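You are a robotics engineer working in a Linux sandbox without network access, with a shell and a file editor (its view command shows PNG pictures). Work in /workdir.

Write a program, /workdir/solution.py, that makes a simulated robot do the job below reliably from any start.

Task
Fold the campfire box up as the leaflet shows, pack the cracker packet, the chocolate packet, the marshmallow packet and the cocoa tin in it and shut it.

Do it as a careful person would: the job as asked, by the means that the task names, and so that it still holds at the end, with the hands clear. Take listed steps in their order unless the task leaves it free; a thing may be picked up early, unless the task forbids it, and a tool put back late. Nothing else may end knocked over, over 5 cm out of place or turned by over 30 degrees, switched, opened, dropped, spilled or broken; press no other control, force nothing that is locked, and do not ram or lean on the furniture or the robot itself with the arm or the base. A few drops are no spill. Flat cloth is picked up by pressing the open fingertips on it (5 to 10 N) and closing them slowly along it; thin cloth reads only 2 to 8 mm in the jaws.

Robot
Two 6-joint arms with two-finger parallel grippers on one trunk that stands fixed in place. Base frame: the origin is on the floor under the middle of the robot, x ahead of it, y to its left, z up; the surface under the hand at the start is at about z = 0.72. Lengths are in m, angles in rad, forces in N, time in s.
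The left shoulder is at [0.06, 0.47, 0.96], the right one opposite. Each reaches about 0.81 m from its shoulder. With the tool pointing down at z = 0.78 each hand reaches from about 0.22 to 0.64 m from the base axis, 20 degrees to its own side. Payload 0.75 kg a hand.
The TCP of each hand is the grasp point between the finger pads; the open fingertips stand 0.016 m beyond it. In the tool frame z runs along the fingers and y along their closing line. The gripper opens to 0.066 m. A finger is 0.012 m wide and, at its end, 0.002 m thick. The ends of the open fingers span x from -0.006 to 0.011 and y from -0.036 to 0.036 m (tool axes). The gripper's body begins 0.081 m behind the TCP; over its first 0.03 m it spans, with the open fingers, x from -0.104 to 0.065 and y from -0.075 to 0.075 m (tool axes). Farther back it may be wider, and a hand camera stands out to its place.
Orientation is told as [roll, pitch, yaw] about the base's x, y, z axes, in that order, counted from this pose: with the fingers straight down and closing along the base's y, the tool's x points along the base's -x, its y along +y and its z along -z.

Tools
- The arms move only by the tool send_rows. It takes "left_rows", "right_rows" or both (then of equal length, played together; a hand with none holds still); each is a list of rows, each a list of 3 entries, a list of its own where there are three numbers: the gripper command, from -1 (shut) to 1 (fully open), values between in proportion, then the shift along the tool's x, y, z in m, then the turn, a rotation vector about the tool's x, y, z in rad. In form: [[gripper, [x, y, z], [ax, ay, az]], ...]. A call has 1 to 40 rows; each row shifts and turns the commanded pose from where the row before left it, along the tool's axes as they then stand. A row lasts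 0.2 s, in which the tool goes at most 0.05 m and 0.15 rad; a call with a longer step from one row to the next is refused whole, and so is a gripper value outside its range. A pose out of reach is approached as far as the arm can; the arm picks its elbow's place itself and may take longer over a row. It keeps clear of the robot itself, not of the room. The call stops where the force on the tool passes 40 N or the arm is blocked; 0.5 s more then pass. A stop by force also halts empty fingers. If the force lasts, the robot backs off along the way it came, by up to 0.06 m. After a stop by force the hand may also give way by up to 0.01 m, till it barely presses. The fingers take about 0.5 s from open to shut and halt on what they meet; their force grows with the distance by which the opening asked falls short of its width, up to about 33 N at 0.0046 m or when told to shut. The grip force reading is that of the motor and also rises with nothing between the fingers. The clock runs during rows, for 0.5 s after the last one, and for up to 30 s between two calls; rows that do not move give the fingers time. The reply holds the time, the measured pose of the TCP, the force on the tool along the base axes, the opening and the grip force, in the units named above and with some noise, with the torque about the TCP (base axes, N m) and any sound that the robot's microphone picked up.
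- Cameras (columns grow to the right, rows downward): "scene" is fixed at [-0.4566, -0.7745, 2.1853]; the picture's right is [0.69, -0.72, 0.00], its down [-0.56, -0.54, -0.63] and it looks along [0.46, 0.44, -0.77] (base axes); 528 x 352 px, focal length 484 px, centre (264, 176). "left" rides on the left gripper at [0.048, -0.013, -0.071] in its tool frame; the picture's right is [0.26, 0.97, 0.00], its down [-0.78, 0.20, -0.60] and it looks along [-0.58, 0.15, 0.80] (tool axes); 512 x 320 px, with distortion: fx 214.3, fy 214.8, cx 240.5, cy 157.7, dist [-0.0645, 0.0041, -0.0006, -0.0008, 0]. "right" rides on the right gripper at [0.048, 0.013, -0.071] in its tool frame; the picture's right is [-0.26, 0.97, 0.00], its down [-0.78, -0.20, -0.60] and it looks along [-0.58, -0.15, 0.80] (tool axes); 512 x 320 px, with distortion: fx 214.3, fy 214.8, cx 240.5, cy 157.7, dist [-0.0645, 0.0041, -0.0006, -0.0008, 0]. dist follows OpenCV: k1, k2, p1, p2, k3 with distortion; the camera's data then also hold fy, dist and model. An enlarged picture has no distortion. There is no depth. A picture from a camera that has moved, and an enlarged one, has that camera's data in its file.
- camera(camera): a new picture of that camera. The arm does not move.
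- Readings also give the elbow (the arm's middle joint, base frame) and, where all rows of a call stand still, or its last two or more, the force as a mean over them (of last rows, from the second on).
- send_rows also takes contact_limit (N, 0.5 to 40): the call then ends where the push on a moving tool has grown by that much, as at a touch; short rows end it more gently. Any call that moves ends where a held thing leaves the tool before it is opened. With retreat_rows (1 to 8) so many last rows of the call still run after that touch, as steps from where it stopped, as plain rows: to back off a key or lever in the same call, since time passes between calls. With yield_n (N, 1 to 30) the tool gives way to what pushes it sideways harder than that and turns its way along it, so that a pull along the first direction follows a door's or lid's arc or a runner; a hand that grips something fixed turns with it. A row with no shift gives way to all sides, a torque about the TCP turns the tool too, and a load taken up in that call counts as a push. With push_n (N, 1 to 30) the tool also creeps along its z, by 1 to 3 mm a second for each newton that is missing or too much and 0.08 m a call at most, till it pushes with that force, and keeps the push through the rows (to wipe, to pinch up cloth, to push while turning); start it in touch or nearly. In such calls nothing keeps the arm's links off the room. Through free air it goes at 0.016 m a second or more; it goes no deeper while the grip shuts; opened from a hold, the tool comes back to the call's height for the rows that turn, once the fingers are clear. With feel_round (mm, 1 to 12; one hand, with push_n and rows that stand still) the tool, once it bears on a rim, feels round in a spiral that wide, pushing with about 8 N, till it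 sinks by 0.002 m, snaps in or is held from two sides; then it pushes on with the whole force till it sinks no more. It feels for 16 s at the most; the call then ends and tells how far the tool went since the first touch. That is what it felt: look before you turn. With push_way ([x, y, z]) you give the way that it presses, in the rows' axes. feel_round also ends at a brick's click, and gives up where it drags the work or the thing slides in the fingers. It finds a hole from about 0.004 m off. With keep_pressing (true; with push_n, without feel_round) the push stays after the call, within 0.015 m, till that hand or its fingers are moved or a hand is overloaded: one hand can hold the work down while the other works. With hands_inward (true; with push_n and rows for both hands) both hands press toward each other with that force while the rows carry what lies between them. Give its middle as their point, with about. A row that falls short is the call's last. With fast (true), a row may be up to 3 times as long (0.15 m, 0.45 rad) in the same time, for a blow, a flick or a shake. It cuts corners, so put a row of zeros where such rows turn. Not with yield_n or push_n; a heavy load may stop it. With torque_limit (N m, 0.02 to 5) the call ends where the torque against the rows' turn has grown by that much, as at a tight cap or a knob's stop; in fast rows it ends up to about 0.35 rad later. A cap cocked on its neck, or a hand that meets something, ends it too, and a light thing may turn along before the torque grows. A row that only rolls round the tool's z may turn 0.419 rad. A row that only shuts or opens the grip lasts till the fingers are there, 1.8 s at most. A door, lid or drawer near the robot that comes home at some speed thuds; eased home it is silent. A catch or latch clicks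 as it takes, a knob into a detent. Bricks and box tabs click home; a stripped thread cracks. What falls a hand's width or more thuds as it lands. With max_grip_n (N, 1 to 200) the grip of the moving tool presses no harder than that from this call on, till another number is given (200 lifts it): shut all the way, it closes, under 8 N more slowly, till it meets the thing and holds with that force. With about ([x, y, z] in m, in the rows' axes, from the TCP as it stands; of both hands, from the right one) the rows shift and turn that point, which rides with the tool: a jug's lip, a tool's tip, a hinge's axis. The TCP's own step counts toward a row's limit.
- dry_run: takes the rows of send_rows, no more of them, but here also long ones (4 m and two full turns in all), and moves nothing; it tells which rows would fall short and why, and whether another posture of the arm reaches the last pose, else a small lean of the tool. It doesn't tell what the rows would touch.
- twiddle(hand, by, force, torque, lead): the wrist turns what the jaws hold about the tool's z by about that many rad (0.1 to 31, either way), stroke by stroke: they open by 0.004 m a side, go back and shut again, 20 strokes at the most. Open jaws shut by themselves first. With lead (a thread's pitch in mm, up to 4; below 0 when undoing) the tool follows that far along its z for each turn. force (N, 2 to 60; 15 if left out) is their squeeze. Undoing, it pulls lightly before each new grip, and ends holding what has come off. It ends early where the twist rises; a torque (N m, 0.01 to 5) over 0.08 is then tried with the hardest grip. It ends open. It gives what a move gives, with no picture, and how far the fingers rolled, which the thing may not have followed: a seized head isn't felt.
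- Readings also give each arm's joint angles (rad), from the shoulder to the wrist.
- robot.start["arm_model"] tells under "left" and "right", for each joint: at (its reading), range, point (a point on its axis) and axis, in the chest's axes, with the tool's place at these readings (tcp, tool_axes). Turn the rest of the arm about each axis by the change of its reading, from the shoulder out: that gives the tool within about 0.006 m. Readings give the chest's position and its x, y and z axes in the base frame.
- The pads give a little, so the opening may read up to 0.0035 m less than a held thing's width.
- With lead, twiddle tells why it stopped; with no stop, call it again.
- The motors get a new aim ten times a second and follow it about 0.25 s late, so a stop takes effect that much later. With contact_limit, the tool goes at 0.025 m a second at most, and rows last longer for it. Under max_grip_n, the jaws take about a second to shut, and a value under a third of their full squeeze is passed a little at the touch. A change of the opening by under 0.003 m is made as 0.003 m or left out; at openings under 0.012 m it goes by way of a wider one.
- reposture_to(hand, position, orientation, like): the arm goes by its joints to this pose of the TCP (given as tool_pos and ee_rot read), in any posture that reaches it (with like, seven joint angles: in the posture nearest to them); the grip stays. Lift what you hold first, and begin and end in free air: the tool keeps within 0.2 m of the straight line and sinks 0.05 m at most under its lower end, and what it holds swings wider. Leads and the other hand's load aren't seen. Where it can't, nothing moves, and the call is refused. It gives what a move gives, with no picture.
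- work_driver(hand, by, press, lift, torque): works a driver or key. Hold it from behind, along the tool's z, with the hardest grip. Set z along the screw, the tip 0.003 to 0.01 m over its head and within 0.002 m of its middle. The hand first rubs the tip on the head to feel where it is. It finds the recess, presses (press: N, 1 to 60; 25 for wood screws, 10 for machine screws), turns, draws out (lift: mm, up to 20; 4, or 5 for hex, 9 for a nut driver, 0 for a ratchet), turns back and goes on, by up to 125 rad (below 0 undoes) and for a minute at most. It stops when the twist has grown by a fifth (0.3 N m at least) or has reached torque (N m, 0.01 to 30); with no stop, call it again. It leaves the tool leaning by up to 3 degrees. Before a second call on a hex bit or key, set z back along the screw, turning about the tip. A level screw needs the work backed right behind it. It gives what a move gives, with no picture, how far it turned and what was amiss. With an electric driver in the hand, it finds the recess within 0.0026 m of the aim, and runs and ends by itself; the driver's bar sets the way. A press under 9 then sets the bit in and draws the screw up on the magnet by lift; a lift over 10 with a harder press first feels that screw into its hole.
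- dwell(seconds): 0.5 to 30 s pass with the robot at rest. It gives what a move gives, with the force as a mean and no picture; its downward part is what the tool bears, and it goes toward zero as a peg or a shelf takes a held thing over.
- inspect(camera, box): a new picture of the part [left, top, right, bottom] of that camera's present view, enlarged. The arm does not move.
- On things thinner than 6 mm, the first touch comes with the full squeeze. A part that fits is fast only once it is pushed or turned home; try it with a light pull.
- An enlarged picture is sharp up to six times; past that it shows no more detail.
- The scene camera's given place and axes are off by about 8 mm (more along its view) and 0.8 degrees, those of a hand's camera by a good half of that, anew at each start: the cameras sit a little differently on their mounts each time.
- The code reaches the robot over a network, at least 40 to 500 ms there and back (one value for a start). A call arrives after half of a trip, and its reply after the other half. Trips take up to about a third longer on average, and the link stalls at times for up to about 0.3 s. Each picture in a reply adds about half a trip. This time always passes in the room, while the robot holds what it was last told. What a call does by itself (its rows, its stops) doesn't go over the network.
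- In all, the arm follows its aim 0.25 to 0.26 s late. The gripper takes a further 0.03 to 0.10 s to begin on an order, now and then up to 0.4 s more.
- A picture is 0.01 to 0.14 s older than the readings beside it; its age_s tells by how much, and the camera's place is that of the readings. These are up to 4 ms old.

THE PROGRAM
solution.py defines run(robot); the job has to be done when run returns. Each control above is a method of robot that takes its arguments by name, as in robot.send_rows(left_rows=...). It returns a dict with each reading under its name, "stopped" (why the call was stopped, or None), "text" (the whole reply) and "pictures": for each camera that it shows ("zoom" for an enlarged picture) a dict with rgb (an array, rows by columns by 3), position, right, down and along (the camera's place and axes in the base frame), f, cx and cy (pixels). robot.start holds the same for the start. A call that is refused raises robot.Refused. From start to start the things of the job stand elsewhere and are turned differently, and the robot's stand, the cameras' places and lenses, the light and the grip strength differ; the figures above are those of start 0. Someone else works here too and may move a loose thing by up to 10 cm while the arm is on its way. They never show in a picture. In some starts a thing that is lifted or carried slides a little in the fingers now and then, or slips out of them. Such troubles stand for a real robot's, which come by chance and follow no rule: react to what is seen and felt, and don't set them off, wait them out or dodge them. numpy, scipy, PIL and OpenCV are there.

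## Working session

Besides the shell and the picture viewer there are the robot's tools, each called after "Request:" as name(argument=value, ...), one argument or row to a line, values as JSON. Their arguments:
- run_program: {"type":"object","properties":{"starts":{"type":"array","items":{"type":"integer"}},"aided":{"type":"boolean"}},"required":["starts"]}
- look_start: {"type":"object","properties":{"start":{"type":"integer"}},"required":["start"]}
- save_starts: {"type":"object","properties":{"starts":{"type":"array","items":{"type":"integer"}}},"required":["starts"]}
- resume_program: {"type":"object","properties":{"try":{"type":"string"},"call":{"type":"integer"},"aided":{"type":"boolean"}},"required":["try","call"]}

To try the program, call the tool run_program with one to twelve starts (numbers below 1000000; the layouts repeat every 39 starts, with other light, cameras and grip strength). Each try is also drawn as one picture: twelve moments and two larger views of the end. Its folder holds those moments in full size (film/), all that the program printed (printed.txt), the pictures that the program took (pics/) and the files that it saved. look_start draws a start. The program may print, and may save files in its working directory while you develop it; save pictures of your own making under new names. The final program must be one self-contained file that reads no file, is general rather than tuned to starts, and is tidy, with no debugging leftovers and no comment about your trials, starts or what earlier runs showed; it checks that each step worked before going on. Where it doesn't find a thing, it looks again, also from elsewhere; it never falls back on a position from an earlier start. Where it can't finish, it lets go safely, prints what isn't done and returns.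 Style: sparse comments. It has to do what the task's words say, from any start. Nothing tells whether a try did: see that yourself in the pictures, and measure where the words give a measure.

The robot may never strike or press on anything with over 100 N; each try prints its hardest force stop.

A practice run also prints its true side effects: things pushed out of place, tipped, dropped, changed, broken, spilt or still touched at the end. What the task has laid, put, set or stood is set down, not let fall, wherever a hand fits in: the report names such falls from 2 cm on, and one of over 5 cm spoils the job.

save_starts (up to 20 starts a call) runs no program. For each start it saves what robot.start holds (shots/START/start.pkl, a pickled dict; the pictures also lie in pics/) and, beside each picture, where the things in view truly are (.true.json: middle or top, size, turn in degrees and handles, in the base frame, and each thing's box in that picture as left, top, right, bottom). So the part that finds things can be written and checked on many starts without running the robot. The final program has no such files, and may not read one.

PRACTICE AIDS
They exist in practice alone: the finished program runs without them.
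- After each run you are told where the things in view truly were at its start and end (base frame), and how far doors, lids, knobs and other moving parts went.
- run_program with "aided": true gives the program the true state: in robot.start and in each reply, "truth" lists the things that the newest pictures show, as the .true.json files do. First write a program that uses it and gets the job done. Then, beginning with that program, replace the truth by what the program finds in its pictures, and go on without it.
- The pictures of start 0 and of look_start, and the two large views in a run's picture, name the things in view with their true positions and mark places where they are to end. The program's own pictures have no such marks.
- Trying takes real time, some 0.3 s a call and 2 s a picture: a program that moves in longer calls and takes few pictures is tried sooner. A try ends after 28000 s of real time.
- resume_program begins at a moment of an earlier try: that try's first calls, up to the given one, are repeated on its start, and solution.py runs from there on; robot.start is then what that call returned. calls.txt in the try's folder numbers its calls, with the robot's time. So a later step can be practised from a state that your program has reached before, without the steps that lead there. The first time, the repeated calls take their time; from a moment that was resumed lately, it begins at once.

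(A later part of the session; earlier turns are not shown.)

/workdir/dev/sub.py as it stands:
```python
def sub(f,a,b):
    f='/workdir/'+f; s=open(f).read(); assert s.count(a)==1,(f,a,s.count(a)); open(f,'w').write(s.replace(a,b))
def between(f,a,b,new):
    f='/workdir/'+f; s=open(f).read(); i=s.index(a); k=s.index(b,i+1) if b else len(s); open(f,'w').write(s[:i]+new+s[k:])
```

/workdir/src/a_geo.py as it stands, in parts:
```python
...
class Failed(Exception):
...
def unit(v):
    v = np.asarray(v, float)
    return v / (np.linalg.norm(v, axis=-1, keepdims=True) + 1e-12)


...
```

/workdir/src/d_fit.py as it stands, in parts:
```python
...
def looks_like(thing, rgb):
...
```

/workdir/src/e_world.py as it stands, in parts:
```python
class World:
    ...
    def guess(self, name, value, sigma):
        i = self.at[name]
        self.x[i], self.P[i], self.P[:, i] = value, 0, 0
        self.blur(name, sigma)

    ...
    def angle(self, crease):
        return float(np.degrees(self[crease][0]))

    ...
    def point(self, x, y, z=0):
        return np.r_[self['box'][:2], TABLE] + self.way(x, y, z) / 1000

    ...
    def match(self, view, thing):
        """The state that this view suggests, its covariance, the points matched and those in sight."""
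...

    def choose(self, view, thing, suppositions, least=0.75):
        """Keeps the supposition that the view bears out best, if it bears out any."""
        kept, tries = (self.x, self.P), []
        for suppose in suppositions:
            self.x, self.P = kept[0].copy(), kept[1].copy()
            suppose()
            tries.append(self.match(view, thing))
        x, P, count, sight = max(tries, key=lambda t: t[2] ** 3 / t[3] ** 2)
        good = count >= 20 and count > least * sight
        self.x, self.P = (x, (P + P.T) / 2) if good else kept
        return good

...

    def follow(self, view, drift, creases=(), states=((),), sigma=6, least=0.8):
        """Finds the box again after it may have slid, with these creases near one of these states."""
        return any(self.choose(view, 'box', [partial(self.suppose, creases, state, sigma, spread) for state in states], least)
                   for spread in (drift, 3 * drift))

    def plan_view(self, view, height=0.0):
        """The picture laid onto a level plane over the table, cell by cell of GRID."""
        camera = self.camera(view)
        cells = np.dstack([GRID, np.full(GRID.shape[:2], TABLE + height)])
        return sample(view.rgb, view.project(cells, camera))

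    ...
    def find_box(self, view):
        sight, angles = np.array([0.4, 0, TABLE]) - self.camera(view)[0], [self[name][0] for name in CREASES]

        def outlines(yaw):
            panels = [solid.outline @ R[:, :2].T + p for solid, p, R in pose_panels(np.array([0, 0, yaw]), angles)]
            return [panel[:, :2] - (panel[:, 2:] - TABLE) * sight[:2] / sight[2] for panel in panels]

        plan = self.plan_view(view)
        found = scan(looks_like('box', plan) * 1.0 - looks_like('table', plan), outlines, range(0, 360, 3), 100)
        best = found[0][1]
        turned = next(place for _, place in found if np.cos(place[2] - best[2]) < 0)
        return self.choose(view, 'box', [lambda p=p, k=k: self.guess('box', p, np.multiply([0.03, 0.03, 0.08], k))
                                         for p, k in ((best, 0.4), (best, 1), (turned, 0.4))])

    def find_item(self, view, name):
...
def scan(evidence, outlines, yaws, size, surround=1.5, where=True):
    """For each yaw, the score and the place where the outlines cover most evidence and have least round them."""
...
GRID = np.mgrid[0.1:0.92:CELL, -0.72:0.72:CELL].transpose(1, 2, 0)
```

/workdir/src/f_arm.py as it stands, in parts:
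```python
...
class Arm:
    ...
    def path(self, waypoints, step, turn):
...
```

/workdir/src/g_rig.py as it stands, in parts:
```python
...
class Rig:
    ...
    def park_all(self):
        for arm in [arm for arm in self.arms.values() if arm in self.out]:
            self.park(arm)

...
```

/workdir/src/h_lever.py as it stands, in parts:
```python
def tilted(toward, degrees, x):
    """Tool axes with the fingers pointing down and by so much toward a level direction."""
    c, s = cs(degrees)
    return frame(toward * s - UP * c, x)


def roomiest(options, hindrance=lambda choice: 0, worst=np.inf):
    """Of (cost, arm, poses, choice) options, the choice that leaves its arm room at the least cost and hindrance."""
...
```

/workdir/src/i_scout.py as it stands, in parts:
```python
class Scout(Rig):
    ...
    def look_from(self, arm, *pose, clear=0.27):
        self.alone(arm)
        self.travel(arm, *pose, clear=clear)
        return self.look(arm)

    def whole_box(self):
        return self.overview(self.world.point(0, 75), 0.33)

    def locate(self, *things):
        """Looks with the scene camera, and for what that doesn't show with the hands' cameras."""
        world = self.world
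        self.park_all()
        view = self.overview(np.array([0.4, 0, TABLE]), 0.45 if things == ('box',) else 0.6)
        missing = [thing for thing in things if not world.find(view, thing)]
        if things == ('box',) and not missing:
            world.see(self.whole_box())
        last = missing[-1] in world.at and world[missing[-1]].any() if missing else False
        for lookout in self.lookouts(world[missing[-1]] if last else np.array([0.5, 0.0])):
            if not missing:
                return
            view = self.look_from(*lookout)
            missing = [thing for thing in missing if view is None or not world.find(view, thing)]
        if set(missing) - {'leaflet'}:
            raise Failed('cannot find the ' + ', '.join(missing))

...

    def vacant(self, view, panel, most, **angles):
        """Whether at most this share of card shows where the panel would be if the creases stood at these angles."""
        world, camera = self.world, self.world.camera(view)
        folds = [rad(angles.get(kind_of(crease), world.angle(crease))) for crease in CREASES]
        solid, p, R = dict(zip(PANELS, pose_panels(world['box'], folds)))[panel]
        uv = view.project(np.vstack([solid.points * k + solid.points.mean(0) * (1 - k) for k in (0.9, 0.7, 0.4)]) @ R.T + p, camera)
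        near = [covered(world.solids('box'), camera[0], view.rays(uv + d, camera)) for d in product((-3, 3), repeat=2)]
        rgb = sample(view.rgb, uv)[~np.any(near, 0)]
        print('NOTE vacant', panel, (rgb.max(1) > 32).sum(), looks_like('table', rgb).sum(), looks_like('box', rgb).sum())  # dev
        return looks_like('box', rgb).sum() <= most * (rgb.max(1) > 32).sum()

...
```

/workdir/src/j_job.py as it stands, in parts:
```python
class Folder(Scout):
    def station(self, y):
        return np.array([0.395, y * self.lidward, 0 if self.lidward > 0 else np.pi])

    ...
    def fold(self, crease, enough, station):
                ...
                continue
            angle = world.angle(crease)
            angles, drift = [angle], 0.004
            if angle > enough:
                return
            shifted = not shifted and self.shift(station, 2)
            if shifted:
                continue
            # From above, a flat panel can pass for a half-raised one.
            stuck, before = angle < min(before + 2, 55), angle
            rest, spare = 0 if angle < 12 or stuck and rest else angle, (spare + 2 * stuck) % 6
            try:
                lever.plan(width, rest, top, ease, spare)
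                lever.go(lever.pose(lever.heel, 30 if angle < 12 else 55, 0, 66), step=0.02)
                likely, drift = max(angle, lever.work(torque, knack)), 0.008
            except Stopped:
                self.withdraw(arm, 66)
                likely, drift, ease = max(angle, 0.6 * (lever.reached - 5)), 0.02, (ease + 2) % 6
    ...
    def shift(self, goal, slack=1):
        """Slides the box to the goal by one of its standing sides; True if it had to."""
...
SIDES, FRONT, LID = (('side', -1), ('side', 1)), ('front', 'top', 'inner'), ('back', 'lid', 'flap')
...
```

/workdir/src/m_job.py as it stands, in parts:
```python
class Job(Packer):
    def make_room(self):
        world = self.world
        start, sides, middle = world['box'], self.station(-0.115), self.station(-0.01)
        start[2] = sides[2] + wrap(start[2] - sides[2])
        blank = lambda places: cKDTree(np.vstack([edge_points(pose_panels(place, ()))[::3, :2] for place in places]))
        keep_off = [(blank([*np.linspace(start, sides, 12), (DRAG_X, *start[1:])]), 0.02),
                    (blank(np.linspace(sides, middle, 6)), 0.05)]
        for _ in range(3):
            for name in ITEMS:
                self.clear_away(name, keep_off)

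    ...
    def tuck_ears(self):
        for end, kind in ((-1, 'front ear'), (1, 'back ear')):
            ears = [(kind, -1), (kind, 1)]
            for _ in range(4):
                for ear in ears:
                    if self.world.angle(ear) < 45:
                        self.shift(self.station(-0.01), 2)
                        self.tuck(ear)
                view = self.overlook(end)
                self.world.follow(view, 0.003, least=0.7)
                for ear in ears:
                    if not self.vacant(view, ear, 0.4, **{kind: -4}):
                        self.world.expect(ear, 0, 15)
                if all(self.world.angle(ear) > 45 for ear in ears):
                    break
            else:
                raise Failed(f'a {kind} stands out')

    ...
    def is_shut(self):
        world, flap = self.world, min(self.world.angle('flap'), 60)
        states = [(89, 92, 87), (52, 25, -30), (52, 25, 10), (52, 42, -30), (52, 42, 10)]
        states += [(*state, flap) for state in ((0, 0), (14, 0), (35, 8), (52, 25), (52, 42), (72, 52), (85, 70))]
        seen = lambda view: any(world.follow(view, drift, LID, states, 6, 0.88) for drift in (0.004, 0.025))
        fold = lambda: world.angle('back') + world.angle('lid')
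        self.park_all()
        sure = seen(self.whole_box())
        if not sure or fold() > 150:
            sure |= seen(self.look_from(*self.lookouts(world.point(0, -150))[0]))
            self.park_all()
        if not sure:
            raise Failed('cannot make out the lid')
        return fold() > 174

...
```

```bash
cd /workdir; cat src/f_arm.py src/h_lever.py; cat src/z_run.py dev/build.py
```

```text
@lru_cache(None)
def hand_shape(opening_mm):
    """The hand as boxes [low, high] in tool axes from the fingertips, and as points."""
    boxes = [[-20, -76, -118, 20, 76, -88], [38, -14, -112, 66, 14, -82], [-116, -26, -158, -38, 26, -108],
             [-42, -40, -216, 42, 40, -118]]
    half = opening_mm / 2
    for near, far, x0, x1, thick in ((0, 8, -4, 10, 5), (8, 20, -11, 13, 10), (20, 45, -20, 20, 20), (45, 88, -28, 28, 26)):
        boxes += [[x0, half, -far, x1, half + thick, -near], [x0, -half - thick, -far, x1, -half, -near]]
    boxes = np.array(boxes, float).reshape(-1, 2, 3) / 1000 - (TIP_X, 0, 0)
    grids = [np.meshgrid(*[np.linspace(a, b, int((b - a) / 0.025) + 2) for a, b in zip(*box)]) for box in boxes]
    return boxes, np.vstack([np.stack(grid, -1).reshape(-1, 3) for grid in grids])


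def hand_points(p, R, grip):
    return hand_shape(round(33 * (grip + 1) / 4) * 4)[1] @ R.T + p


def clearance(pose, points):
    p, R, grip = pose[:3]
    boxes, local = hand_shape(round(33 * (grip + 1) / 4) * 4)[0], ((points - p) @ R)[:, None]
    return np.linalg.norm(np.maximum(boxes[:, 0] - local, local - boxes[:, 1]).clip(0), axis=2).min(initial=1)


def gap(one, other):
    return min(clearance(one, hand_points(*other[:3])), clearance(other, hand_points(*one[:3])))


def jaws(mm):
    return float(np.clip(mm / 33 - 1, -1, 1))


FREE = np.zeros(3)


class Arm:
    """Turns paths of (tip, axes, grip, push) into rows, leading the soft joints by their sag, friction and load."""

    def __init__(self, name, start, world):
        self.name, self.world = name, world
        self.side = 1 if name == 'left' else -1
        self.sign = np.array([-1, 1, 1, -1, 1, -1.0]) if name == 'left' else np.ones(6)
        self.kin = world.kin[name] = Kin(np.add(start['chest position'], [0.06, 0.47 * self.side, 0]))
        self.way, self.grip = np.zeros(6), 1.0
        self.read(start)
        self.sync(self.q + self.lead(self.q, FREE))

    def read(self, reply):
        value = lambda key: np.array(reply[f'{self.name}_{key}'], float)
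        R = Rotation.from_euler('xyz', value('ee_rot')).as_matrix() @ DOWN_AXES
        self.q = self.kin.ik(value('tool_pos') + TIP * R[:, 2], R, value('joint angles')[[0, 1, 3, 4, 5, 6]] * self.sign)
        self.force, self.torque = value('ft_force'), value('torque')
        self.opening, self.squeeze = 1000 * float(value('opening')), float(value('finger_force'))

    def asked(self):
        return 33 * (self.grip + 1)

    def lead(self, q, push):
        motion, weight = self.kin.levers(q)
        friction = np.abs(weight - motion @ push / 20) * [0, 27, 23, 0, 0, 0] + [2.5, 1, 2, 3, 3, 3]
        return (weight * [0, -38, -37, -30, -65, 0] + self.way * friction) / 1000 + motion @ push / STIFFNESS

    def sync(self, command):
        self.command, self.aim, self.push = command, self.q.copy(), FREE
        self.bias = command - self.q - self.lead(self.q, FREE)

    def pose(self, q=None):
        return self.kin.true(self.q if q is None else q, self.world[self.name])

    def solve(self, p, R, near=None):
        return self.kin.solve(p, R, self.world[self.name], near)

    def room(self, poses):
        """The least room, in rad, to the joint limits, the straight wrist and the robot's own platform."""
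        least, q = 1, None
        for p, R, grip, *_ in poses:
            q, points = self.solve(p, R, q), hand_points(p, R, grip)
            platform = np.maximum(points[:, 0] - 0.183, points[:, 2] - 0.85).min()
            least = min(least, (q - LOW).min(), (HIGH - q).min(), HIGH[1] - 0.04 - q[1], q[4] - 0.25, 10 * platform)
            if least <= 0:
                break
        return least

    def path(self, waypoints, step, turn):
        last, out = (*self.pose(self.aim), self.grip, self.push), []
        for point in waypoints:
            new = [old if value is None else value for old, value in zip(last, (*point, None, None, None))]
            shift, spin, more = new[0] - last[0], rotvec(last[1].T @ new[1]), new[3] - last[3]
            count = int(max(np.linalg.norm(v) / most for v, most in ((shift, step), (spin, turn), (more, 4)))) + 1
            out += [(last[0] + shift * t, last[1] @ rv(spin * t), new[2], last[3] + more * t)
                    for t in np.arange(1, count + 1) / count]
            last = new
        return out

    def rows(self, path):
        rows = []
        for p, R, grip, push in path:
            q = self.solve(p, R, self.aim)
            loading = self.kin.levers(q)[0] @ (push - self.push) / STIFFNESS
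            self.way = np.clip(self.way + (q - self.aim + 0.3 * loading) / 0.002, -1, 1)
            self.aim, self.push, self.grip, self.bias = q, push, grip, 0.7 * self.bias
            goal = q + self.lead(q, push) + self.bias
            shift, spin = self.step(goal)
            over = max(np.linalg.norm(shift) / 0.047, np.linalg.norm(spin) / 0.14)
            if over > 1:
                goal = self.command + (goal - self.command) / over
                shift, spin = self.step(goal)
            self.command = goal
            rows.append([float(grip), shift.tolist(), spin.tolist()])
        return rows

    def step(self, goal):
        (p0, R0), (p1, R1) = self.kin.fk(self.command), self.kin.fk(goal)
        return R0.T @ (p1 - p0 - TIP * (R1[:, 2] - R0[:, 2])), rotvec(R0.T @ R1)
def tilted(toward, degrees, x):
    """Tool axes with the fingers pointing down and by so much toward a level direction."""
    c, s = cs(degrees)
    return frame(toward * s - UP * c, x)


def roomiest(options, hindrance=lambda choice: 0, worst=np.inf):
    """Of (cost, arm, poses, choice) options, the choice that leaves its arm room at the least cost and hindrance."""
    best = -worst, None
    for cost, arm, poses, choice in sorted(options, key=lambda option: option[0]):
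        if 0.12 - cost <= best[0]:
            break
        room = min(arm.room(poses), 0.12)
        if room > 0 and room - cost > best[0]:
            best = max(best, (room - cost - hindrance(choice), choice), key=lambda m: m[0])
    if best[1] is None:
        raise Failed('no pose within reach')
    return best[1]


class Stance:
    """A hand's poses in a plane across a crease: u (mm) toward the flat panel's free edge, z up from the table.

    The heel is the finger on the crease's inner side, the toe the outer one; roll (degrees) lifts the toe."""

    def __init__(self, rig, arm, crease, along, lean, flip):
        self.rig, self.arm, self.lean, self.flip = rig, arm, lean, flip
        _, _, at, self.way = PANELS[crease]
        self.at = at * [1000, 1000, 0] + np.abs(self.way[[1, 0, 2]]) * along
        self.load = 0

    def frame(self):
        out = self.rig.world.way(*self.way)
        return self.rig.world.point(*self.at), out, np.cross(out, UP)

    def pose(self, u, z, roll, opening, finger=-1, grip=None, push=(0, 0)):
        origin, out, axis = self.frame()
        turn = rv(axis * rad(roll))
        z += 1 + 5 * abs(cs(self.lean)[1]) * cs(roll)[0]
        tip = origin + (out * u + UP * z - finger * turn @ out * opening / 2) / 1000
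        return (tip, turn @ tilted(axis, self.lean, axis * self.flip), jaws(opening if grip is None else grip),
                out * push[0] + UP * (push[1] - self.load))

    def finger(self, which=-1):
        """Where the heel (-1) or the toe (1) is now, as u, z and roll."""
        origin, out, _ = self.frame()
        p, R = self.arm.pose()
        across = R[:, 1] * np.sign(R[:, 1] @ out)
        tip = (p - origin) * 1000 + which * across * self.arm.opening / 2
        roll = np.degrees(np.arctan2(across[2], across @ out))
        return tip @ out, tip[2] - 1 - 5 * abs(R[2, 0]), roll

    def go(self, *points, press=None, step=0.006, **options):
        self.rig.go({self.arm: points}, step, 0.06, **options)
        if press:
            self.load = float(np.clip(self.load + 0.4 * (press - self.arm.force[2]), 0.6 * press, 1.35 * press))


class Lever(Stance):
    """Folds a panel with one hand: the heel pins the parent panel while the toe takes the free edge up and over."""

    def plan(self, width, rest, top, ease=0, spare=0):
        self.width, self.rest, self.top, self.reached, self.inward = width, rest, top, 0, 0
        self.heel = np.clip(width * cs(rest)[0] + 1.5 * cs(rest)[1] - 62.5 + max(spare, 2 * (width < 45)), -width - 4, -8)
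        self.press = 23 - ease if rest < 5 else 21 - ease / 2 if rest > 60 else 18
        self.most = min(top, 34) if rest < 5 else min(top, 38, np.degrees(np.arcsin(min(1, 0.64 * width / -self.heel))))

    def outline(self):
        return [self.pose(self.heel, z, roll, opening) for z, roll, opening in
                ((55, 0, 66), (3, -3, 66), (3, self.most / 2, 58), (3, self.most, 20), (3, self.most, 66))]

    def seat(self):
        """On a flat panel the toe lands on the table first, and the hand rolls till the heel takes the load over."""
        flat = self.rest < 5
        self.roll = -3.8 if flat else 0
        self.aim = self.heel
        for z in [self.width * cs(self.rest)[1] + 10] * (5 <= self.rest < 50) + [9]:
            self.go(self.pose(self.aim, z, self.roll, 66))
            self.aim += self.heel - self.finger()[0]
        self.go(self.pose(self.aim, 3, self.roll, 66))
        self.load = self.press - 7 * flat
        for _ in range(7):
            self.go(self.pose(self.aim, 3, self.roll, 66), press=self.press)
            twist = (self.arm.torque - np.cross(TIP * self.arm.pose()[1][:, 2], self.arm.force)) @ self.frame()[2]
            if flat and twist > -0.1:
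                self.roll += 0.7
            elif abs(self.arm.force[2] - self.press) < 5:
                break

    def move(self, roll, opening):
        before, was = self.roll, self.arm.opening
        self.roll = roll
        self.go(*[self.pose(self.aim, 3, before + (roll - before) * t, was + (opening - was) * t, -1, self.arm.asked(), (-self.inward, 0))
                  for t in (0.5, 1)], press=self.press)

    def prise(self, squeeze=9, dip=0, inward=0):
        """The edge sticks on the toe's pad and is carried up by the roll, till it is steep enough to slide.

        Once the toe touches the edge, it dips by so many degrees to get under it, and the hand pushes inward by so many newtons."""
        flat = self.rest < 5
        for _ in range(5):
            opening = self.arm.opening
            self.move(self.roll, opening - 4 * (self.arm.squeeze < 3))
            self.rig.grip(self.arm, opening - 7.5, 6 if dip else squeeze)
            if self.arm.opening > opening - 4.5 and self.arm.squeeze > (3 if dip else squeeze - 2):
                if not dip:
                    break
                self.roll, dip = self.roll - dip, 0
        self.inward = inward
        for roll in np.unique(np.minimum((10, 19, 27, 38), self.most)):
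            opening = self.arm.opening
            self.move(roll, opening - 1)
            slant = np.degrees(np.arcsin(cs(self.rest)[1] - self.heel * cs(roll)[1] / self.width))
            self.reached = roll + slant
            if slant > 33:
                return True
            self.rig.grip(self.arm, max(12, self.arm.opening - 7), squeeze if roll < 19 else min(squeeze, 11))
            if flat and self.arm.opening < opening - 7.5:
                break

    def push(self):
        """The edge slides along the pad, and the closing toe lays the panel over."""
        start, self.inward = max(self.rest, self.reached), 0
        for angle in np.linspace(start, self.top, max(0, int((self.top - start) / 11 + 2)))[1:]:
            h, roll = -self.finger()[0], np.clip(angle - 58, min(self.roll, 20), self.most)
            c, s = cs(angle - roll)
            edge, tip = self.width * c + 1.5 * s + h * cs(roll)[0], (h * cs(angle)[1] + 1.5 * cs(angle)[0] + 1.5) / s
            opening = np.clip(edge if c > 0.05 else min(edge, tip), max(12, self.arm.opening - 11), 66)
            self.move(roll, min(opening, self.arm.opening))
            try:
                self.rig.grip(self.arm, min(opening, self.arm.asked()), 14)
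            except Slipped:
                if angle < 120:
                    raise
                break
            self.reached = angle
            if opening < 12.5 or self.arm.opening > opening + 1 and angle > 120:
                break

    def flatten(self, torque):
        """The toe alone bears down on the panel."""
        for self.roll in (30, 22, 16, 14):
            u, z, _ = self.finger(1)
            self.go(self.pose(u - 2, z - 3, self.roll, self.arm.opening, 1, self.arm.asked(), (-2, 0)),
                    press=np.clip(1000 * torque / -u, 19, 25))

    def work(self, torque, knack):
        """Card springs back, so the panel is laid far over and held till its crease takes a set; gives the likely rest."""
        self.seat()
        if self.rest >= 33 or self.prise(*knack * (self.rest < 5)):
            self.push()
            if self.finger(1)[0] < -0.3 * self.width:
                if torque:
                    self.flatten(torque)
                self.rig.take(self.rig.robot.dwell(seconds=20))
                self.reached = 163
        self.let_go()
        return 0.6 * (self.reached - 12)

    def let_go(self):
        """A tip that is lifted at a slant can take the card with it, so the hand rolls back first."""
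        heel, opening, self.load = self.finger()[0], self.arm.opening, 9
        self.go(*[self.pose(heel, 3, self.roll, d) for d in np.linspace(opening, 66, int((66 - opening) / 5) + 2)],
                *[self.pose(heel, 3, roll, 66) for roll in np.linspace(self.roll, min(self.roll, 14), 4)[1:]], step=0.01)
        heel, self.load, self.roll = self.finger()[0], 0, min(self.roll, 14)
        self.go(self.pose(heel, 3, self.roll, 66), self.pose(heel + 4, 25, self.roll, 66), step=0.01)
def run(robot):
    job = Job(robot)
    for done, step in enumerate(STEPS.values()):
        trouble = job.attempt(step)
        if trouble:
            print(f'Stopped: {trouble}. Not done: {", ".join(list(STEPS)[done:])}.')
            return
    print('The box is folded, packed and shut.')
"""python dev/build.py final | dev [ck step]"""
import sys,glob
if sys.argv[1]=='final':
    parts=[''.join(l for l in open(f) if not l.rstrip().endswith('# dev')).strip('\n') for f in sorted(glob.glob('/workdir/src/[a-z]_*.py'))]
    out='\n\n\n'.join(parts)+'\n'
else:
    ck=sys.argv[2] if len(sys.argv)>2 else None; first=int(sys.argv[3]) if ck else 0; last=int(sys.argv[4]) if len(sys.argv)>4 else 8
    out=f'''import sys,os; sys.path.insert(0,'/workdir/dev')
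import H
from H import *
def run(robot):
    resumed=robot.start['clock']>1
    j=start(robot,{ck!r} if resumed else None); guard(lambda:job(j,list(STEPS.values())[{first}*resumed:{last}]))
def job(j,steps):
    for step in steps:
        trouble=j.attempt(step)
        if trouble: print('NOTE GAVE UP',step.__name__,trouble); return
        checkpoint(step.__name__); print('NOTE real',time.strftime('%H:%M:%S'),'clock',round(j.reply['clock']))
'''
open('/workdir/solution.py','w').write(out)
```

```bash
cd /workdir; cat src/k_pack.py; cat dev/fuzz.py dev/force.py dev/st
```

```text
# Each item's x and y in the box (mm), clear of where the wings come down, and the x at which it has most room to go in.
SLOTS = {'cracker packet': (-24.5, 35, -24.5), 'cocoa tin': (54, 36, 59),
         'chocolate packet': (30.5, -26, 30.5), 'marshmallow packet': (-46.5, -31, -52)}
SQUEEZE = 5


def placed(hold, place, height=0.0):
    return raised(carried(hold, np.zeros(3), place), height)


def holds(item, opening, square):
    """Costs and tool poses on an item at the origin; square ones fit into the box with it."""
    free, x = not square, np.array([1.0, 0, 0])
    offsets = (0, 0.25 * item.length, -0.25 * item.length)[:3 if free and item.length > 0.08 else 1]
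    for yaw, lean, roll, skew, along in product(
            range(0, 360, 30 if item.round else 90), range(-40, 41, 10) if free else (0, 7, -7, 14, -14, 21, -21),
            (0, 7, -7, 14, -14, 20, -20) if free and not item.round else (0,), (0, 15, -15) if free and not item.round else (0,), offsets):
        endwise = yaw % 180 > 0 and not item.round
        if endwise and (square or skew or item.length > 0.06):
            continue
        R = rz(rad(yaw + skew)) @ rv(x * rad(roll)) @ tilted(x, lean, -x)
        depth = min(0.011 + abs(cs(roll)[1]) * 0.02, item.height - 0.004 - abs(cs(roll)[1]) * opening / 2000 - abs(cs(lean)[1]) * 0.006)
        if depth > abs(cs(roll)[1]) * item.width / 2 + 0.003 and abs(roll) / 20 + abs(skew) / 30 < 1.25:
            tip = np.array([along, 0, TABLE + item.height - depth]) + R[:, 2] * [1, 1, 0] * 0.004
            cost = 0.001 * abs(lean) + 0.005 * abs(roll) + 0.003 * abs(skew) + 2 * abs(along) + 0.12 * endwise
            yield cost, rad(yaw), (tip, R, jaws(opening))


class Packer(Folder):
    def __init__(self, robot):
        super().__init__(robot)
        self.stock = {}

    def plan_move(self, name, goals, lift, square):
        """The arm, the hold and the goal that suit each other best."""
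        item, start, options = ITEMS[name], self.world[name], []
        floor = self.world.level[name]
        opening = min(66, 1000 * item.width + (8 if self.in_box(name) else 20))
        avoid = self.obstacles(name)
        for cost, yaw, hold in holds(item, opening, square):
            pick = placed(hold, start, floor)
            for arm in self.arms.values():
                if np.linalg.norm(pick[0] - HAND * pick[1][:, 2] - arm.kin.S) > 0.6:
                    continue
                for rank, goal in enumerate(goals):
                    turn = wrap(2 * (goal[2] - start[2] - yaw)) / 2
                    for turn in (turn, turn - np.pi * np.sign(turn)):
                        end = np.r_[goal[:2], start[2] + turn]
                        options.append((cost + 0.005 * abs(turn) + 0.003 * rank, arm, carry(hold, start, end, lift), (arm, hold, end)))

        def hindrance(choice):
            path = list(carry(choice[1], start, choice[2], lift))
            return crowding(path[2 * self.in_box(name):3 if square else 6], avoid)

        return roomiest(options, hindrance, 0.5)

    def in_box(self, name):
        return self.world.angle('front') > 45 and np.abs(self.off_slot(name, (0, 0))[:2]).max() < 0.085

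    def off_slot(self, name, slot):
        box, place = self.world['box'], self.world[name]
        turn = wrap(2 * (place[2] - box[2])) / 2 * (not ITEMS[name].round)
        return np.r_[(np.r_[place[:2], TABLE] - self.world.point(*slot[:2])) @ rz(box[2])[:, :2], turn]

    def refit(self, view, name, drift):
        spread = np.multiply((1, 1, 12 * (not ITEMS[name].round)), drift)
        return self.world.choose(view, name, [lambda: self.world.blur(name, spread)], 0.6)

    def pick(self, name, goals, lift, square):
        world, width = self.world, 1000 * ITEMS[name].width
        for _ in range(5):
            arm, hold, _ = self.plan_move(name, goals, lift, square)
            over = lambda by: raised(placed(hold, world[name], world.level[name]), by)
            self.alone(arm)
            self.travel(arm, *over(0.065), clear=lift + 0.005)
            view = self.look(arm)
            if not (self.in_box(name) and self.refit(view, name, 0.004) or world.find(view, name) or self.refit(view, name, 0.006)):
                self.locate(name)
                continue
            chosen, hold, goal = self.plan_move(name, goals, lift, square)
            here, there = arm.pose(), over(0.065)
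            if chosen is not arm or np.linalg.norm(there[0] - here[0]) > 0.02:
                continue
            if np.linalg.norm(rotvec(here[1].T @ there[1])) > 0.3:
                self.travel(arm, *there, clear=lift + 0.005)
            self.go({arm: [over(0.055), over(0.03)]}, 0.012, max_grip_n=200)
            if not self.refit(self.look(arm), name, 0.003):
                continue
            with suppress(Stopped):
                self.trace({arm: [over(by) for by in (0.025, 0.017, 0.009, 0)]})
                self.grip(arm, 0, SQUEEZE)
                if width - 5 < arm.opening < min(width + 9, 64):
                    return arm, (*hold[:2], -1), goal
            self.release(arm)
        raise Failed(f'cannot take the {name}')

    def release(self, arm):
        with suppress(Slipped):
            self.grip(arm, arm.opening + 5.5)
        p, R = arm.pose()
        self.trace({arm: [(p + UP * by, R, None) for by in (0.01, 0.025, 0.06)]})

    def move(self, name, goals, slot=None):
        """Carries an item to one of the goals, or to its slot in the box, and sets it down."""
        world = self.world
        lift = 0.068 if world.angle(SIDES[0]) > 45 else 0.04
        arm, hold, goal = self.pick(name, goals, lift, bool(slot))
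        start, box, floor = world[name], world['box'], world.level[name]
        try:
            self.go({arm: [placed(hold, start, lift)]}, 0.012)
            self.go({arm: [placed(hold, place, lift) for place in np.linspace(start, goal, 7)]}, 0.03)
            if not slot:
                way, floor = [(goal, 0.01)], 0
            elif self.box_below(arm, ITEMS[name].solid.points * 1.1 @ rz(goal[2]).T + np.r_[goal[:2], TABLE + lift]):
                floor = CARD
                entry, goal = (np.r_[world.point(x, slot[1])[:2], goal[2] + world['box'][2] - box[2]] for x in slot[::-2])
                way = [(entry, height) for height in (0.063, 0.052, 0.038, 0.02, 0.006)] + [(goal, 0.003)]
            else:
                self.go({arm: [placed(hold, place, lift) for place in np.linspace(goal, start, 7)]}, 0.03)
                way, goal = [(start, 0.02), (start, 0.008)], start
            self.trace({arm: [placed(hold, place, floor + height) for place, height in way + [(goal, 0)]]}, 0.005, False)
            world.guess(name, goal, [0.002, 0.002, 0.03 * (not ITEMS[name].round)])
            world.level[name] = floor
        except Failed as trouble:
            while not isinstance(trouble, Slipped) and arm.force[2] < 9 and arm.pose(arm.aim)[0][2] > hold[0][2] + 0.002:
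                self.go({arm: [(arm.pose(arm.aim)[0] - UP * 0.005,)]})
            world.guess(name, np.r_[arm.pose()[0][:2], goal[2]], 0.02)
        self.release(arm)
        self.stock.pop(name, None)
        if self.in_box(name):
            self.box_below(arm)
        view = self.look(arm)
        if name not in self.take_stock(view) and not world.find(view, name):
            self.locate(name)

    def take_stock(self, view):
        """Notes how far off their slots the items lie that show in the box, and gives their names."""
        seen = [name for name in SLOTS if self.in_box(name) and self.refit(view, name, 0.003)]
        self.stock.update({name: self.off_slot(name, SLOTS[name]) for name in seen})
        return seen

    def box_below(self, arm, *held):
        world, view, overview = self.world, self.look(arm), self.whole_box()
        view.mask(held, world.camera(view))
        return not world.refutes(overview) and (world.follow(view, 0.003) or world.follow(overview, 0.003))

    def clear_away(self, name, keep_off):
        """Moves an item to a free part of the table that the arms reach well, unless it lies in such a part."""
        world, item = self.world, ITEMS[name]
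        others = cKDTree(self.obstacles(name)[:, :2])
        outline = lambda place: item.solid.points[::3, :2] @ rz(place[2])[:2, :2].T + place[:2]
        room = lambda place: min((tree.query(outline(place))[0] - margin).min() for tree, margin in keep_off)
        start, options = world[name], []
        if room(start) >= 0:
            return
        for x, y, yaw in product(np.arange(0.3, 0.57, 0.02), np.arange(0.4, 0.54, 0.015) * np.sign(start[1]), (0, 0.7, -0.7)):
            place = np.array([x, y, yaw])
            points = outline(place)
            if ((points > world.table[0] + 0.025) & (points < world.table[1] - 0.025)).all():
                spare = min(room(place), others.query(points)[0].min() - 0.04, 0)
                options.append((np.hypot(x - 0.42, abs(y) - 0.45) + 0.02 * abs(yaw) - 20 * spare, place))
        options.sort(key=lambda option: option[0])
        self.move(name, [next(place for _, place in options if place[2] == yaw) for yaw in (0, 0.7, -0.7)])

    def packed(self, name, slack=1):
        off = self.stock.get(name, self.off_slot(name, SLOTS[name]))
        return (np.abs(off) < np.multiply((0.004, 0.007, 0.07), slack)).all()

    def pack(self, name, station):
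        world, slot, slack = self.world, SLOTS[name], 1.6 if name in self.stock else 1
        for attempt in range(7):
            if self.packed(name, slack + 0.15 * attempt):
                return
            if attempt and not self.in_box(name):
                self.sighted(None)
                self.shift(station, 2)
            goal = np.r_[world.point(*slot[:2])[:2], world['box'][2]]
            try:
                self.plan_move(name, [goal], 0.068, True)
            except Failed:
                self.locate(name)
                self.clear_away(name, [(cKDTree([world[name][:2]]), 0.07)])
            self.move(name, [goal], slot)
        raise Failed(f'cannot pack the {name}')


def carry(hold, start, goal, lift):
    for t, height in ((0, 0), (0, lift), (0.33, lift), (0.67, lift), (1, lift), (1, 0)):
        yield placed(hold, start + t * (goal - start), height)
"""runs the whole job without physics, with random outcomes, to catch Python errors and planning dead ends"""
import sys,traceback,collections; sys.path.insert(0,'/workdir/dev')
from mock import *
import S
def trial(n,seed,p):
    rng=np.random.default_rng(seed); j=mock(n); w=j.world; calls=[0]; bad=lambda k=1:rng.random()<p*k
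    class V:
        hand=None
        def mask(s,*a): pass
    class R:
        class Refused(Exception): pass
        def dwell(s,**k): return None
        start=__import__('pickle').load(open('/workdir/shots/0/start.pkl','rb'))
    j.robot=R(); j.take=lambda r:None; j.look=lambda arm:V(); j.overview=lambda *a:V(); w.camera=lambda *a:None
    def send(arms,rows,options):
        calls[0]+=1; fn=[f.name for f in traceback.extract_stack(limit=8)]
        for arm in arms:
            arm.q=arm.aim.copy(); arm.opening=33*(arm.grip+1); arm.force=-arm.push+rng.normal(0,2,3); arm.torque=rng.normal(0,.5,3); arm.squeeze=rng.uniform(0,20)
            if 'pick' in fn and arm.grip<-.9: arm.opening=held[0]
        if 'latch' in fn and not bad(3): j.clicks+=1
        if bad(.3):
            for arm in arms: arm.sync(arm.q.copy())
            j.unsure|=set(arms); raise (Slipped if rng.random()<.5 else Stopped)('x')
    j.send=send; j.reset=lambda arm:j.unsure.discard(arm); held=[0]; pick0=j.pick
    def pick(name,*a): held[0]=1000*ITEMS[name].width; return pick0(name,*a)
    j.pick=pick; state={}
    def choose(view,thing,sup,least=0):
        if bad(3): return False
        fn=[f.name for f in traceback.extract_stack(limit=8)]; k=0
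        if 'is_shut' in fn: k=0 if state.get('tucked') and not bad(10) else rng.integers(1,len(sup)) if state.get('tucked') or bad(5) else 1
        elif bad(5): k=rng.integers(len(sup))
        sup[k]()
        if 'fold' in fn and 'sighted' in fn:
            for c in CREASES:
                if kind_of(c) in('side','wing','flap','top') and 1<w.angle(c)<85 and w.sigma(c)[0]>.09: w.expect(c,w.angle(c)+9,1)
        if bad(): w.x[w.at[thing]]+=rng.normal(0,[.01,.01,.04])
        return True
    w.choose=choose; w.refutes=lambda v:bad(3); w.find=lambda v,t:not bad(3); j.vacant=lambda *a,**k:not bad(10); j.balance=lambda *a:None
    t0=j.tuck_flap
    def tuck_flap(s): state['tucked']=1; t0(s)
    j.tuck_flap=tuck_flap; o='%d/%d '%(n,seed)
    for name,step in STEPS.items():
        try: trouble=j.attempt(step)
        except Exception: print(o,name); traceback.print_exc(); return
        if trouble: o+='GAVE UP %s %r'%(step.__name__,trouble); break
    print(o,calls[0],'calls',flush=True)
for n in eval(sys.argv[1]): trial(n,n+int(sys.argv[3]) if len(sys.argv)>3 else n,float(sys.argv[2]))
"""dev only: on some starts make the first shut attempt catch the flap on the holder, to try the recovery"""
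import pickle
from H import *
def arm_force(robot,starts):
    me=np.r_[robot.start['left_tool_pos'],robot.start['right_tool_pos']]
    for n,roll in starts.items():
        s=pickle.load(open(f'/workdir/shots/{n}/start.pkl','rb'))
        if np.abs(np.r_[s['left_tool_pos'],s['right_tool_pos']]-me).max()<0.001:
            count=[0]; pose0,steady0=Stance.pose,Folder.steady
            def steady(self,*a): count[0]+=1; print('NOTE forced',count[0]); return steady0(self,*a)
            def pose(self,u,z,r,*a,**k): return pose0(self,u,z,roll if r==-38 and count[0]==1 else r,*a,**k)
            Stance.pose,Folder.steady=pose,steady
            return
#!/bin/bash
for d in runs/$1_*; do echo -n "${d#runs/}: "; grep -E "NOTE (trouble|GAVE)|CHECKPOINT|Error" $d/out.txt | sed -E 's/CHECKPOINT //; s/NOTE //' | cut -c1-110 | tr '\n' ';'; echo; done
```

```bash
cd /workdir; cat > /tmp/e.py <<'EOF'
import sys; sys.path.insert(0,'dev')
from sub import *
sub('src/e_world.py','''    def choose(self, view, thing, suppositions, least=0.75):
        """Keeps the supposition that the view bears out best, if it bears out any."""
        kept, tries = (self.x, self.P), []
        for suppose in suppositions:
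            self.x, self.P = kept[0].copy(), kept[1].copy()
            suppose()
            tries.append(self.match(view, thing))
''','''    def choose(self, view, thing, suppositions, least=0.75, more=()):
        """Keeps the supposition that the view, with any more views, bears out best, if it bears out any."""
        kept, tries = (self.x, self.P), []
        for suppose in suppositions:
            self.x, self.P, tally = kept[0].copy(), kept[1].copy(), np.zeros(2)
            suppose()
            for each in (view, *more):
                self.x, self.P, *points = self.match(each, thing)
                tally += points
                if more: print('NOTE lid', each.hand, points, [round(self.angle(c)) for c in LID])  # dev
            tries.append((self.x, self.P, *tally))
''')
sub('src/e_world.py','''sigma=6, least=0.8):''','''sigma=6, least=0.8, more=()):''')
sub('src/e_world.py','''for state in states], least)''','''for state in states], least, more)''')
sub('src/e_world.py','''        plan = self.plan_view(view)
        found = scan(looks_like('box', plan) * 1.0 - looks_like('table', plan), outlines, range(0, 360, 3), 100)
        best = found[0][1]
        turned = next(place for _, place in found if np.cos(place[2] - best[2]) < 0)
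        return self.choose(view, 'box', [lambda p=p, k=k: self.guess('box', p, np.multiply([0.03, 0.03, 0.08], k))
                                         for p, k in ((best, 0.4), (best, 1), (turned, 0.4))])
''','''        plan, middle = self.plan_view(view), (np.abs(GRID - (0.44, 0)) < (0.24, 0.4)).all(-1)
        yaws = np.degrees(self['box'][2]) + np.arange(-60, 61, 3) if max(angles) > rad(45) else range(0, 360, 3)
        found = scan(looks_like('box', plan) * 1.0 - looks_like('table', plan), outlines, yaws, 100, where=middle)
        best = found[0][1]
        turned = [(place, 0.4) for _, place in found if np.cos(place[2] - best[2]) < 0]
        return self.choose(view, 'box', [partial(self.guess, 'box', place, np.multiply([0.03, 0.03, 0.08], spread))
                                         for place, spread in ((best, 0.4), (best, 1), *turned[:1])])
''')
sub('src/j_job.py','''            # From above, a flat panel can pass for a half-raised one.
''','''            enough -= 3 * (enough - 10 < angle < before + 2)
            # From above, a flat panel can pass for a half-raised one.
''')
sub('src/i_scout.py','''    def vacant(self,''','''    def look_down(self):
        """A view from high above, with the box between the open fingers."""
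        top, options = self.world.point(0, 0, 53), []
        for arm, lean, spin in product(self.arms.values(), (0, 12, 24, 36), range(-135, 181, 45)):
            out = unit((top - arm.kin.S) * [1, 1, 0])
            R = tilted(out, lean, rz(rad(spin)) @ -out)
            pose = top - R @ (-0.071, 0.02 * arm.side, 0.243), R, 1
            options.append((max(0, TABLE + 0.27 - pose[0][2]) + abs(spin) / 5000 + 0.02 * (arm is self.lid_arm), arm, [pose], (arm, *pose)))
        return self.look_from(*roomiest(options))

    def vacant(self,''')
between('src/m_job.py','''        seen = lambda view: any(''','''        self.shift(self.station(-0.01), 2)
        self.park_all()
        others''','''        self.park_all()
        scene, above = self.whole_box(), self.look_down()
        self.park_all()
        if not any(world.follow(view, drift, LID, states, 6, 0.85, more) for view, more in ((scene, [above]), (above, [])) for drift in (0.004, 0.025)):
            raise Failed('cannot make out the lid')
        return world.angle('back') + world.angle('lid') > 174

    def shut(self):
        world = self.world
        if self.lid_moved and self.is_shut():
            return
''')
EOF
cat dev/sub.py; python /tmp/e.py; grep -n "def is_shut" -A32 src/m_job.py
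```

```text
def sub(f,a,b):
    f='/workdir/'+f; s=open(f).read(); assert s.count(a)==1,(f,a,s.count(a)); open(f,'w').write(s.replace(a,b))
def between(f,a,b,new):
    f='/workdir/'+f; s=open(f).read(); i=s.index(a); k=s.index(b,i+1) if b else len(s); open(f,'w').write(s[:i]+new+s[k:])
89:    def is_shut(self):
90-        world, flap = self.world, min(self.world.angle('flap'), 60)
91-        states = [(89, 92, 87), (52, 25, -30), (52, 25, 10), (52, 42, -30), (52, 42, 10)]
92-        states += [(*state, flap) for state in ((0, 0), (14, 0), (35, 8), (52, 25), (52, 42), (72, 52), (85, 70))]
93-        self.park_all()
94-        scene, above = self.whole_box(), self.look_down()
95-        self.park_all()
96-        if not any(world.follow(view, drift, LID, states, 6, 0.85, more) for view, more in ((scene, [above]), (above, [])) for drift in (0.004, 0.025)):
97-            raise Failed('cannot make out the lid')
98-        return world.angle('back') + world.angle('lid') > 174
99-
100-    def shut(self):
101-        world = self.world
102-        if self.lid_moved and self.is_shut():
103-            return
104-        self.shift(self.station(-0.01), 2)
105-        self.park_all()
106-        others = [name for name in PANELS if name not in ('lid', 'flap')]
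107-        holder = self.steady(np.vstack([self.obstacles(*others, back=90, lid=angle) for angle in range(30, 66, 5)]))
108-        if world.angle('back') < 8:
109-            self.raise_lid()
110-        self.tuck_flap(self.lay_lid(holder))
111-        if not self.is_shut():
112-            raise Failed('the lid does not stay shut')
113-
114-    def let_go(self):
115-        """Takes both hands off the work."""
116-        for arm in list(self.out):
117-            with suppress(Failed):
118-                self.grip(arm, arm.opening + 10)
119-            with suppress(Failed):
120-                self.withdraw(arm)
121-        for arm in list(self.out) * 2:
```

```bash
cd /workdir; cat > /tmp/e.py <<'EOF'
import sys; sys.path.insert(0,'dev')
from sub import *
sub('src/m_job.py','''class Job(Packer):
''','''class Job(Packer):
    lid_moved = False

''')
sub('src/m_job.py','''        if world.angle('back') < 8:
''','''        self.lid_moved = True
        if world.angle('back') < 8:
''')
sub('src/m_job.py','''        if not any(world.follow(view, drift, LID, states, 6, 0.85, more) for view, more in ((scene, [above]), (above, [])) for drift in (0.004, 0.025)):
''','''        if not any(world.follow(view, drift, LID, states, 6, 0.85, more)
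                   for view, more in ((scene, [above]), (above, [])) for drift in (0.004, 0.025)):
''')
sub('dev/fuzz.py','def choose(view,thing,sup,least=0):','def choose(view,thing,sup,least=0,more=()):')
EOF
python /tmp/e.py; for d in runs/101_* runs/096_*; do echo $d $(grep -A3 "CHECKPOINT fill" $d/out.txt | grep VIEW | head -1 | sed 's/.*n[0-9]* [0-9.]* //' | tr ' ' '\n' | grep -E "^(b|bw|l|\|)(=|$)" | tr '\n' ' '); done; python dev/fuzz.py "[0,5]" 0.02 2>&1 | grep -v NOTE | tail
```

```text
runs/101_start1005 |
runs/101_start1010 |
runs/101_start1016 |
runs/101_start1031 |
runs/101_start1032 |
runs/101_start1054 |
runs/101_start1070 |
runs/101_start403 |
runs/101_start422 |
runs/101_start427 |
runs/101_start428 |
runs/101_start429 |
runs/096_start396 |
runs/096_start403
runs/096_start405 |
runs/096_start414 |
runs/096_start419 |
runs/096_start420 |
runs/096_start421 |
runs/096_start422
runs/096_start423 |
runs/096_start424 |
runs/096_start425 |
runs/096_start426 |
0/0  724 calls
5/5  674 calls
```

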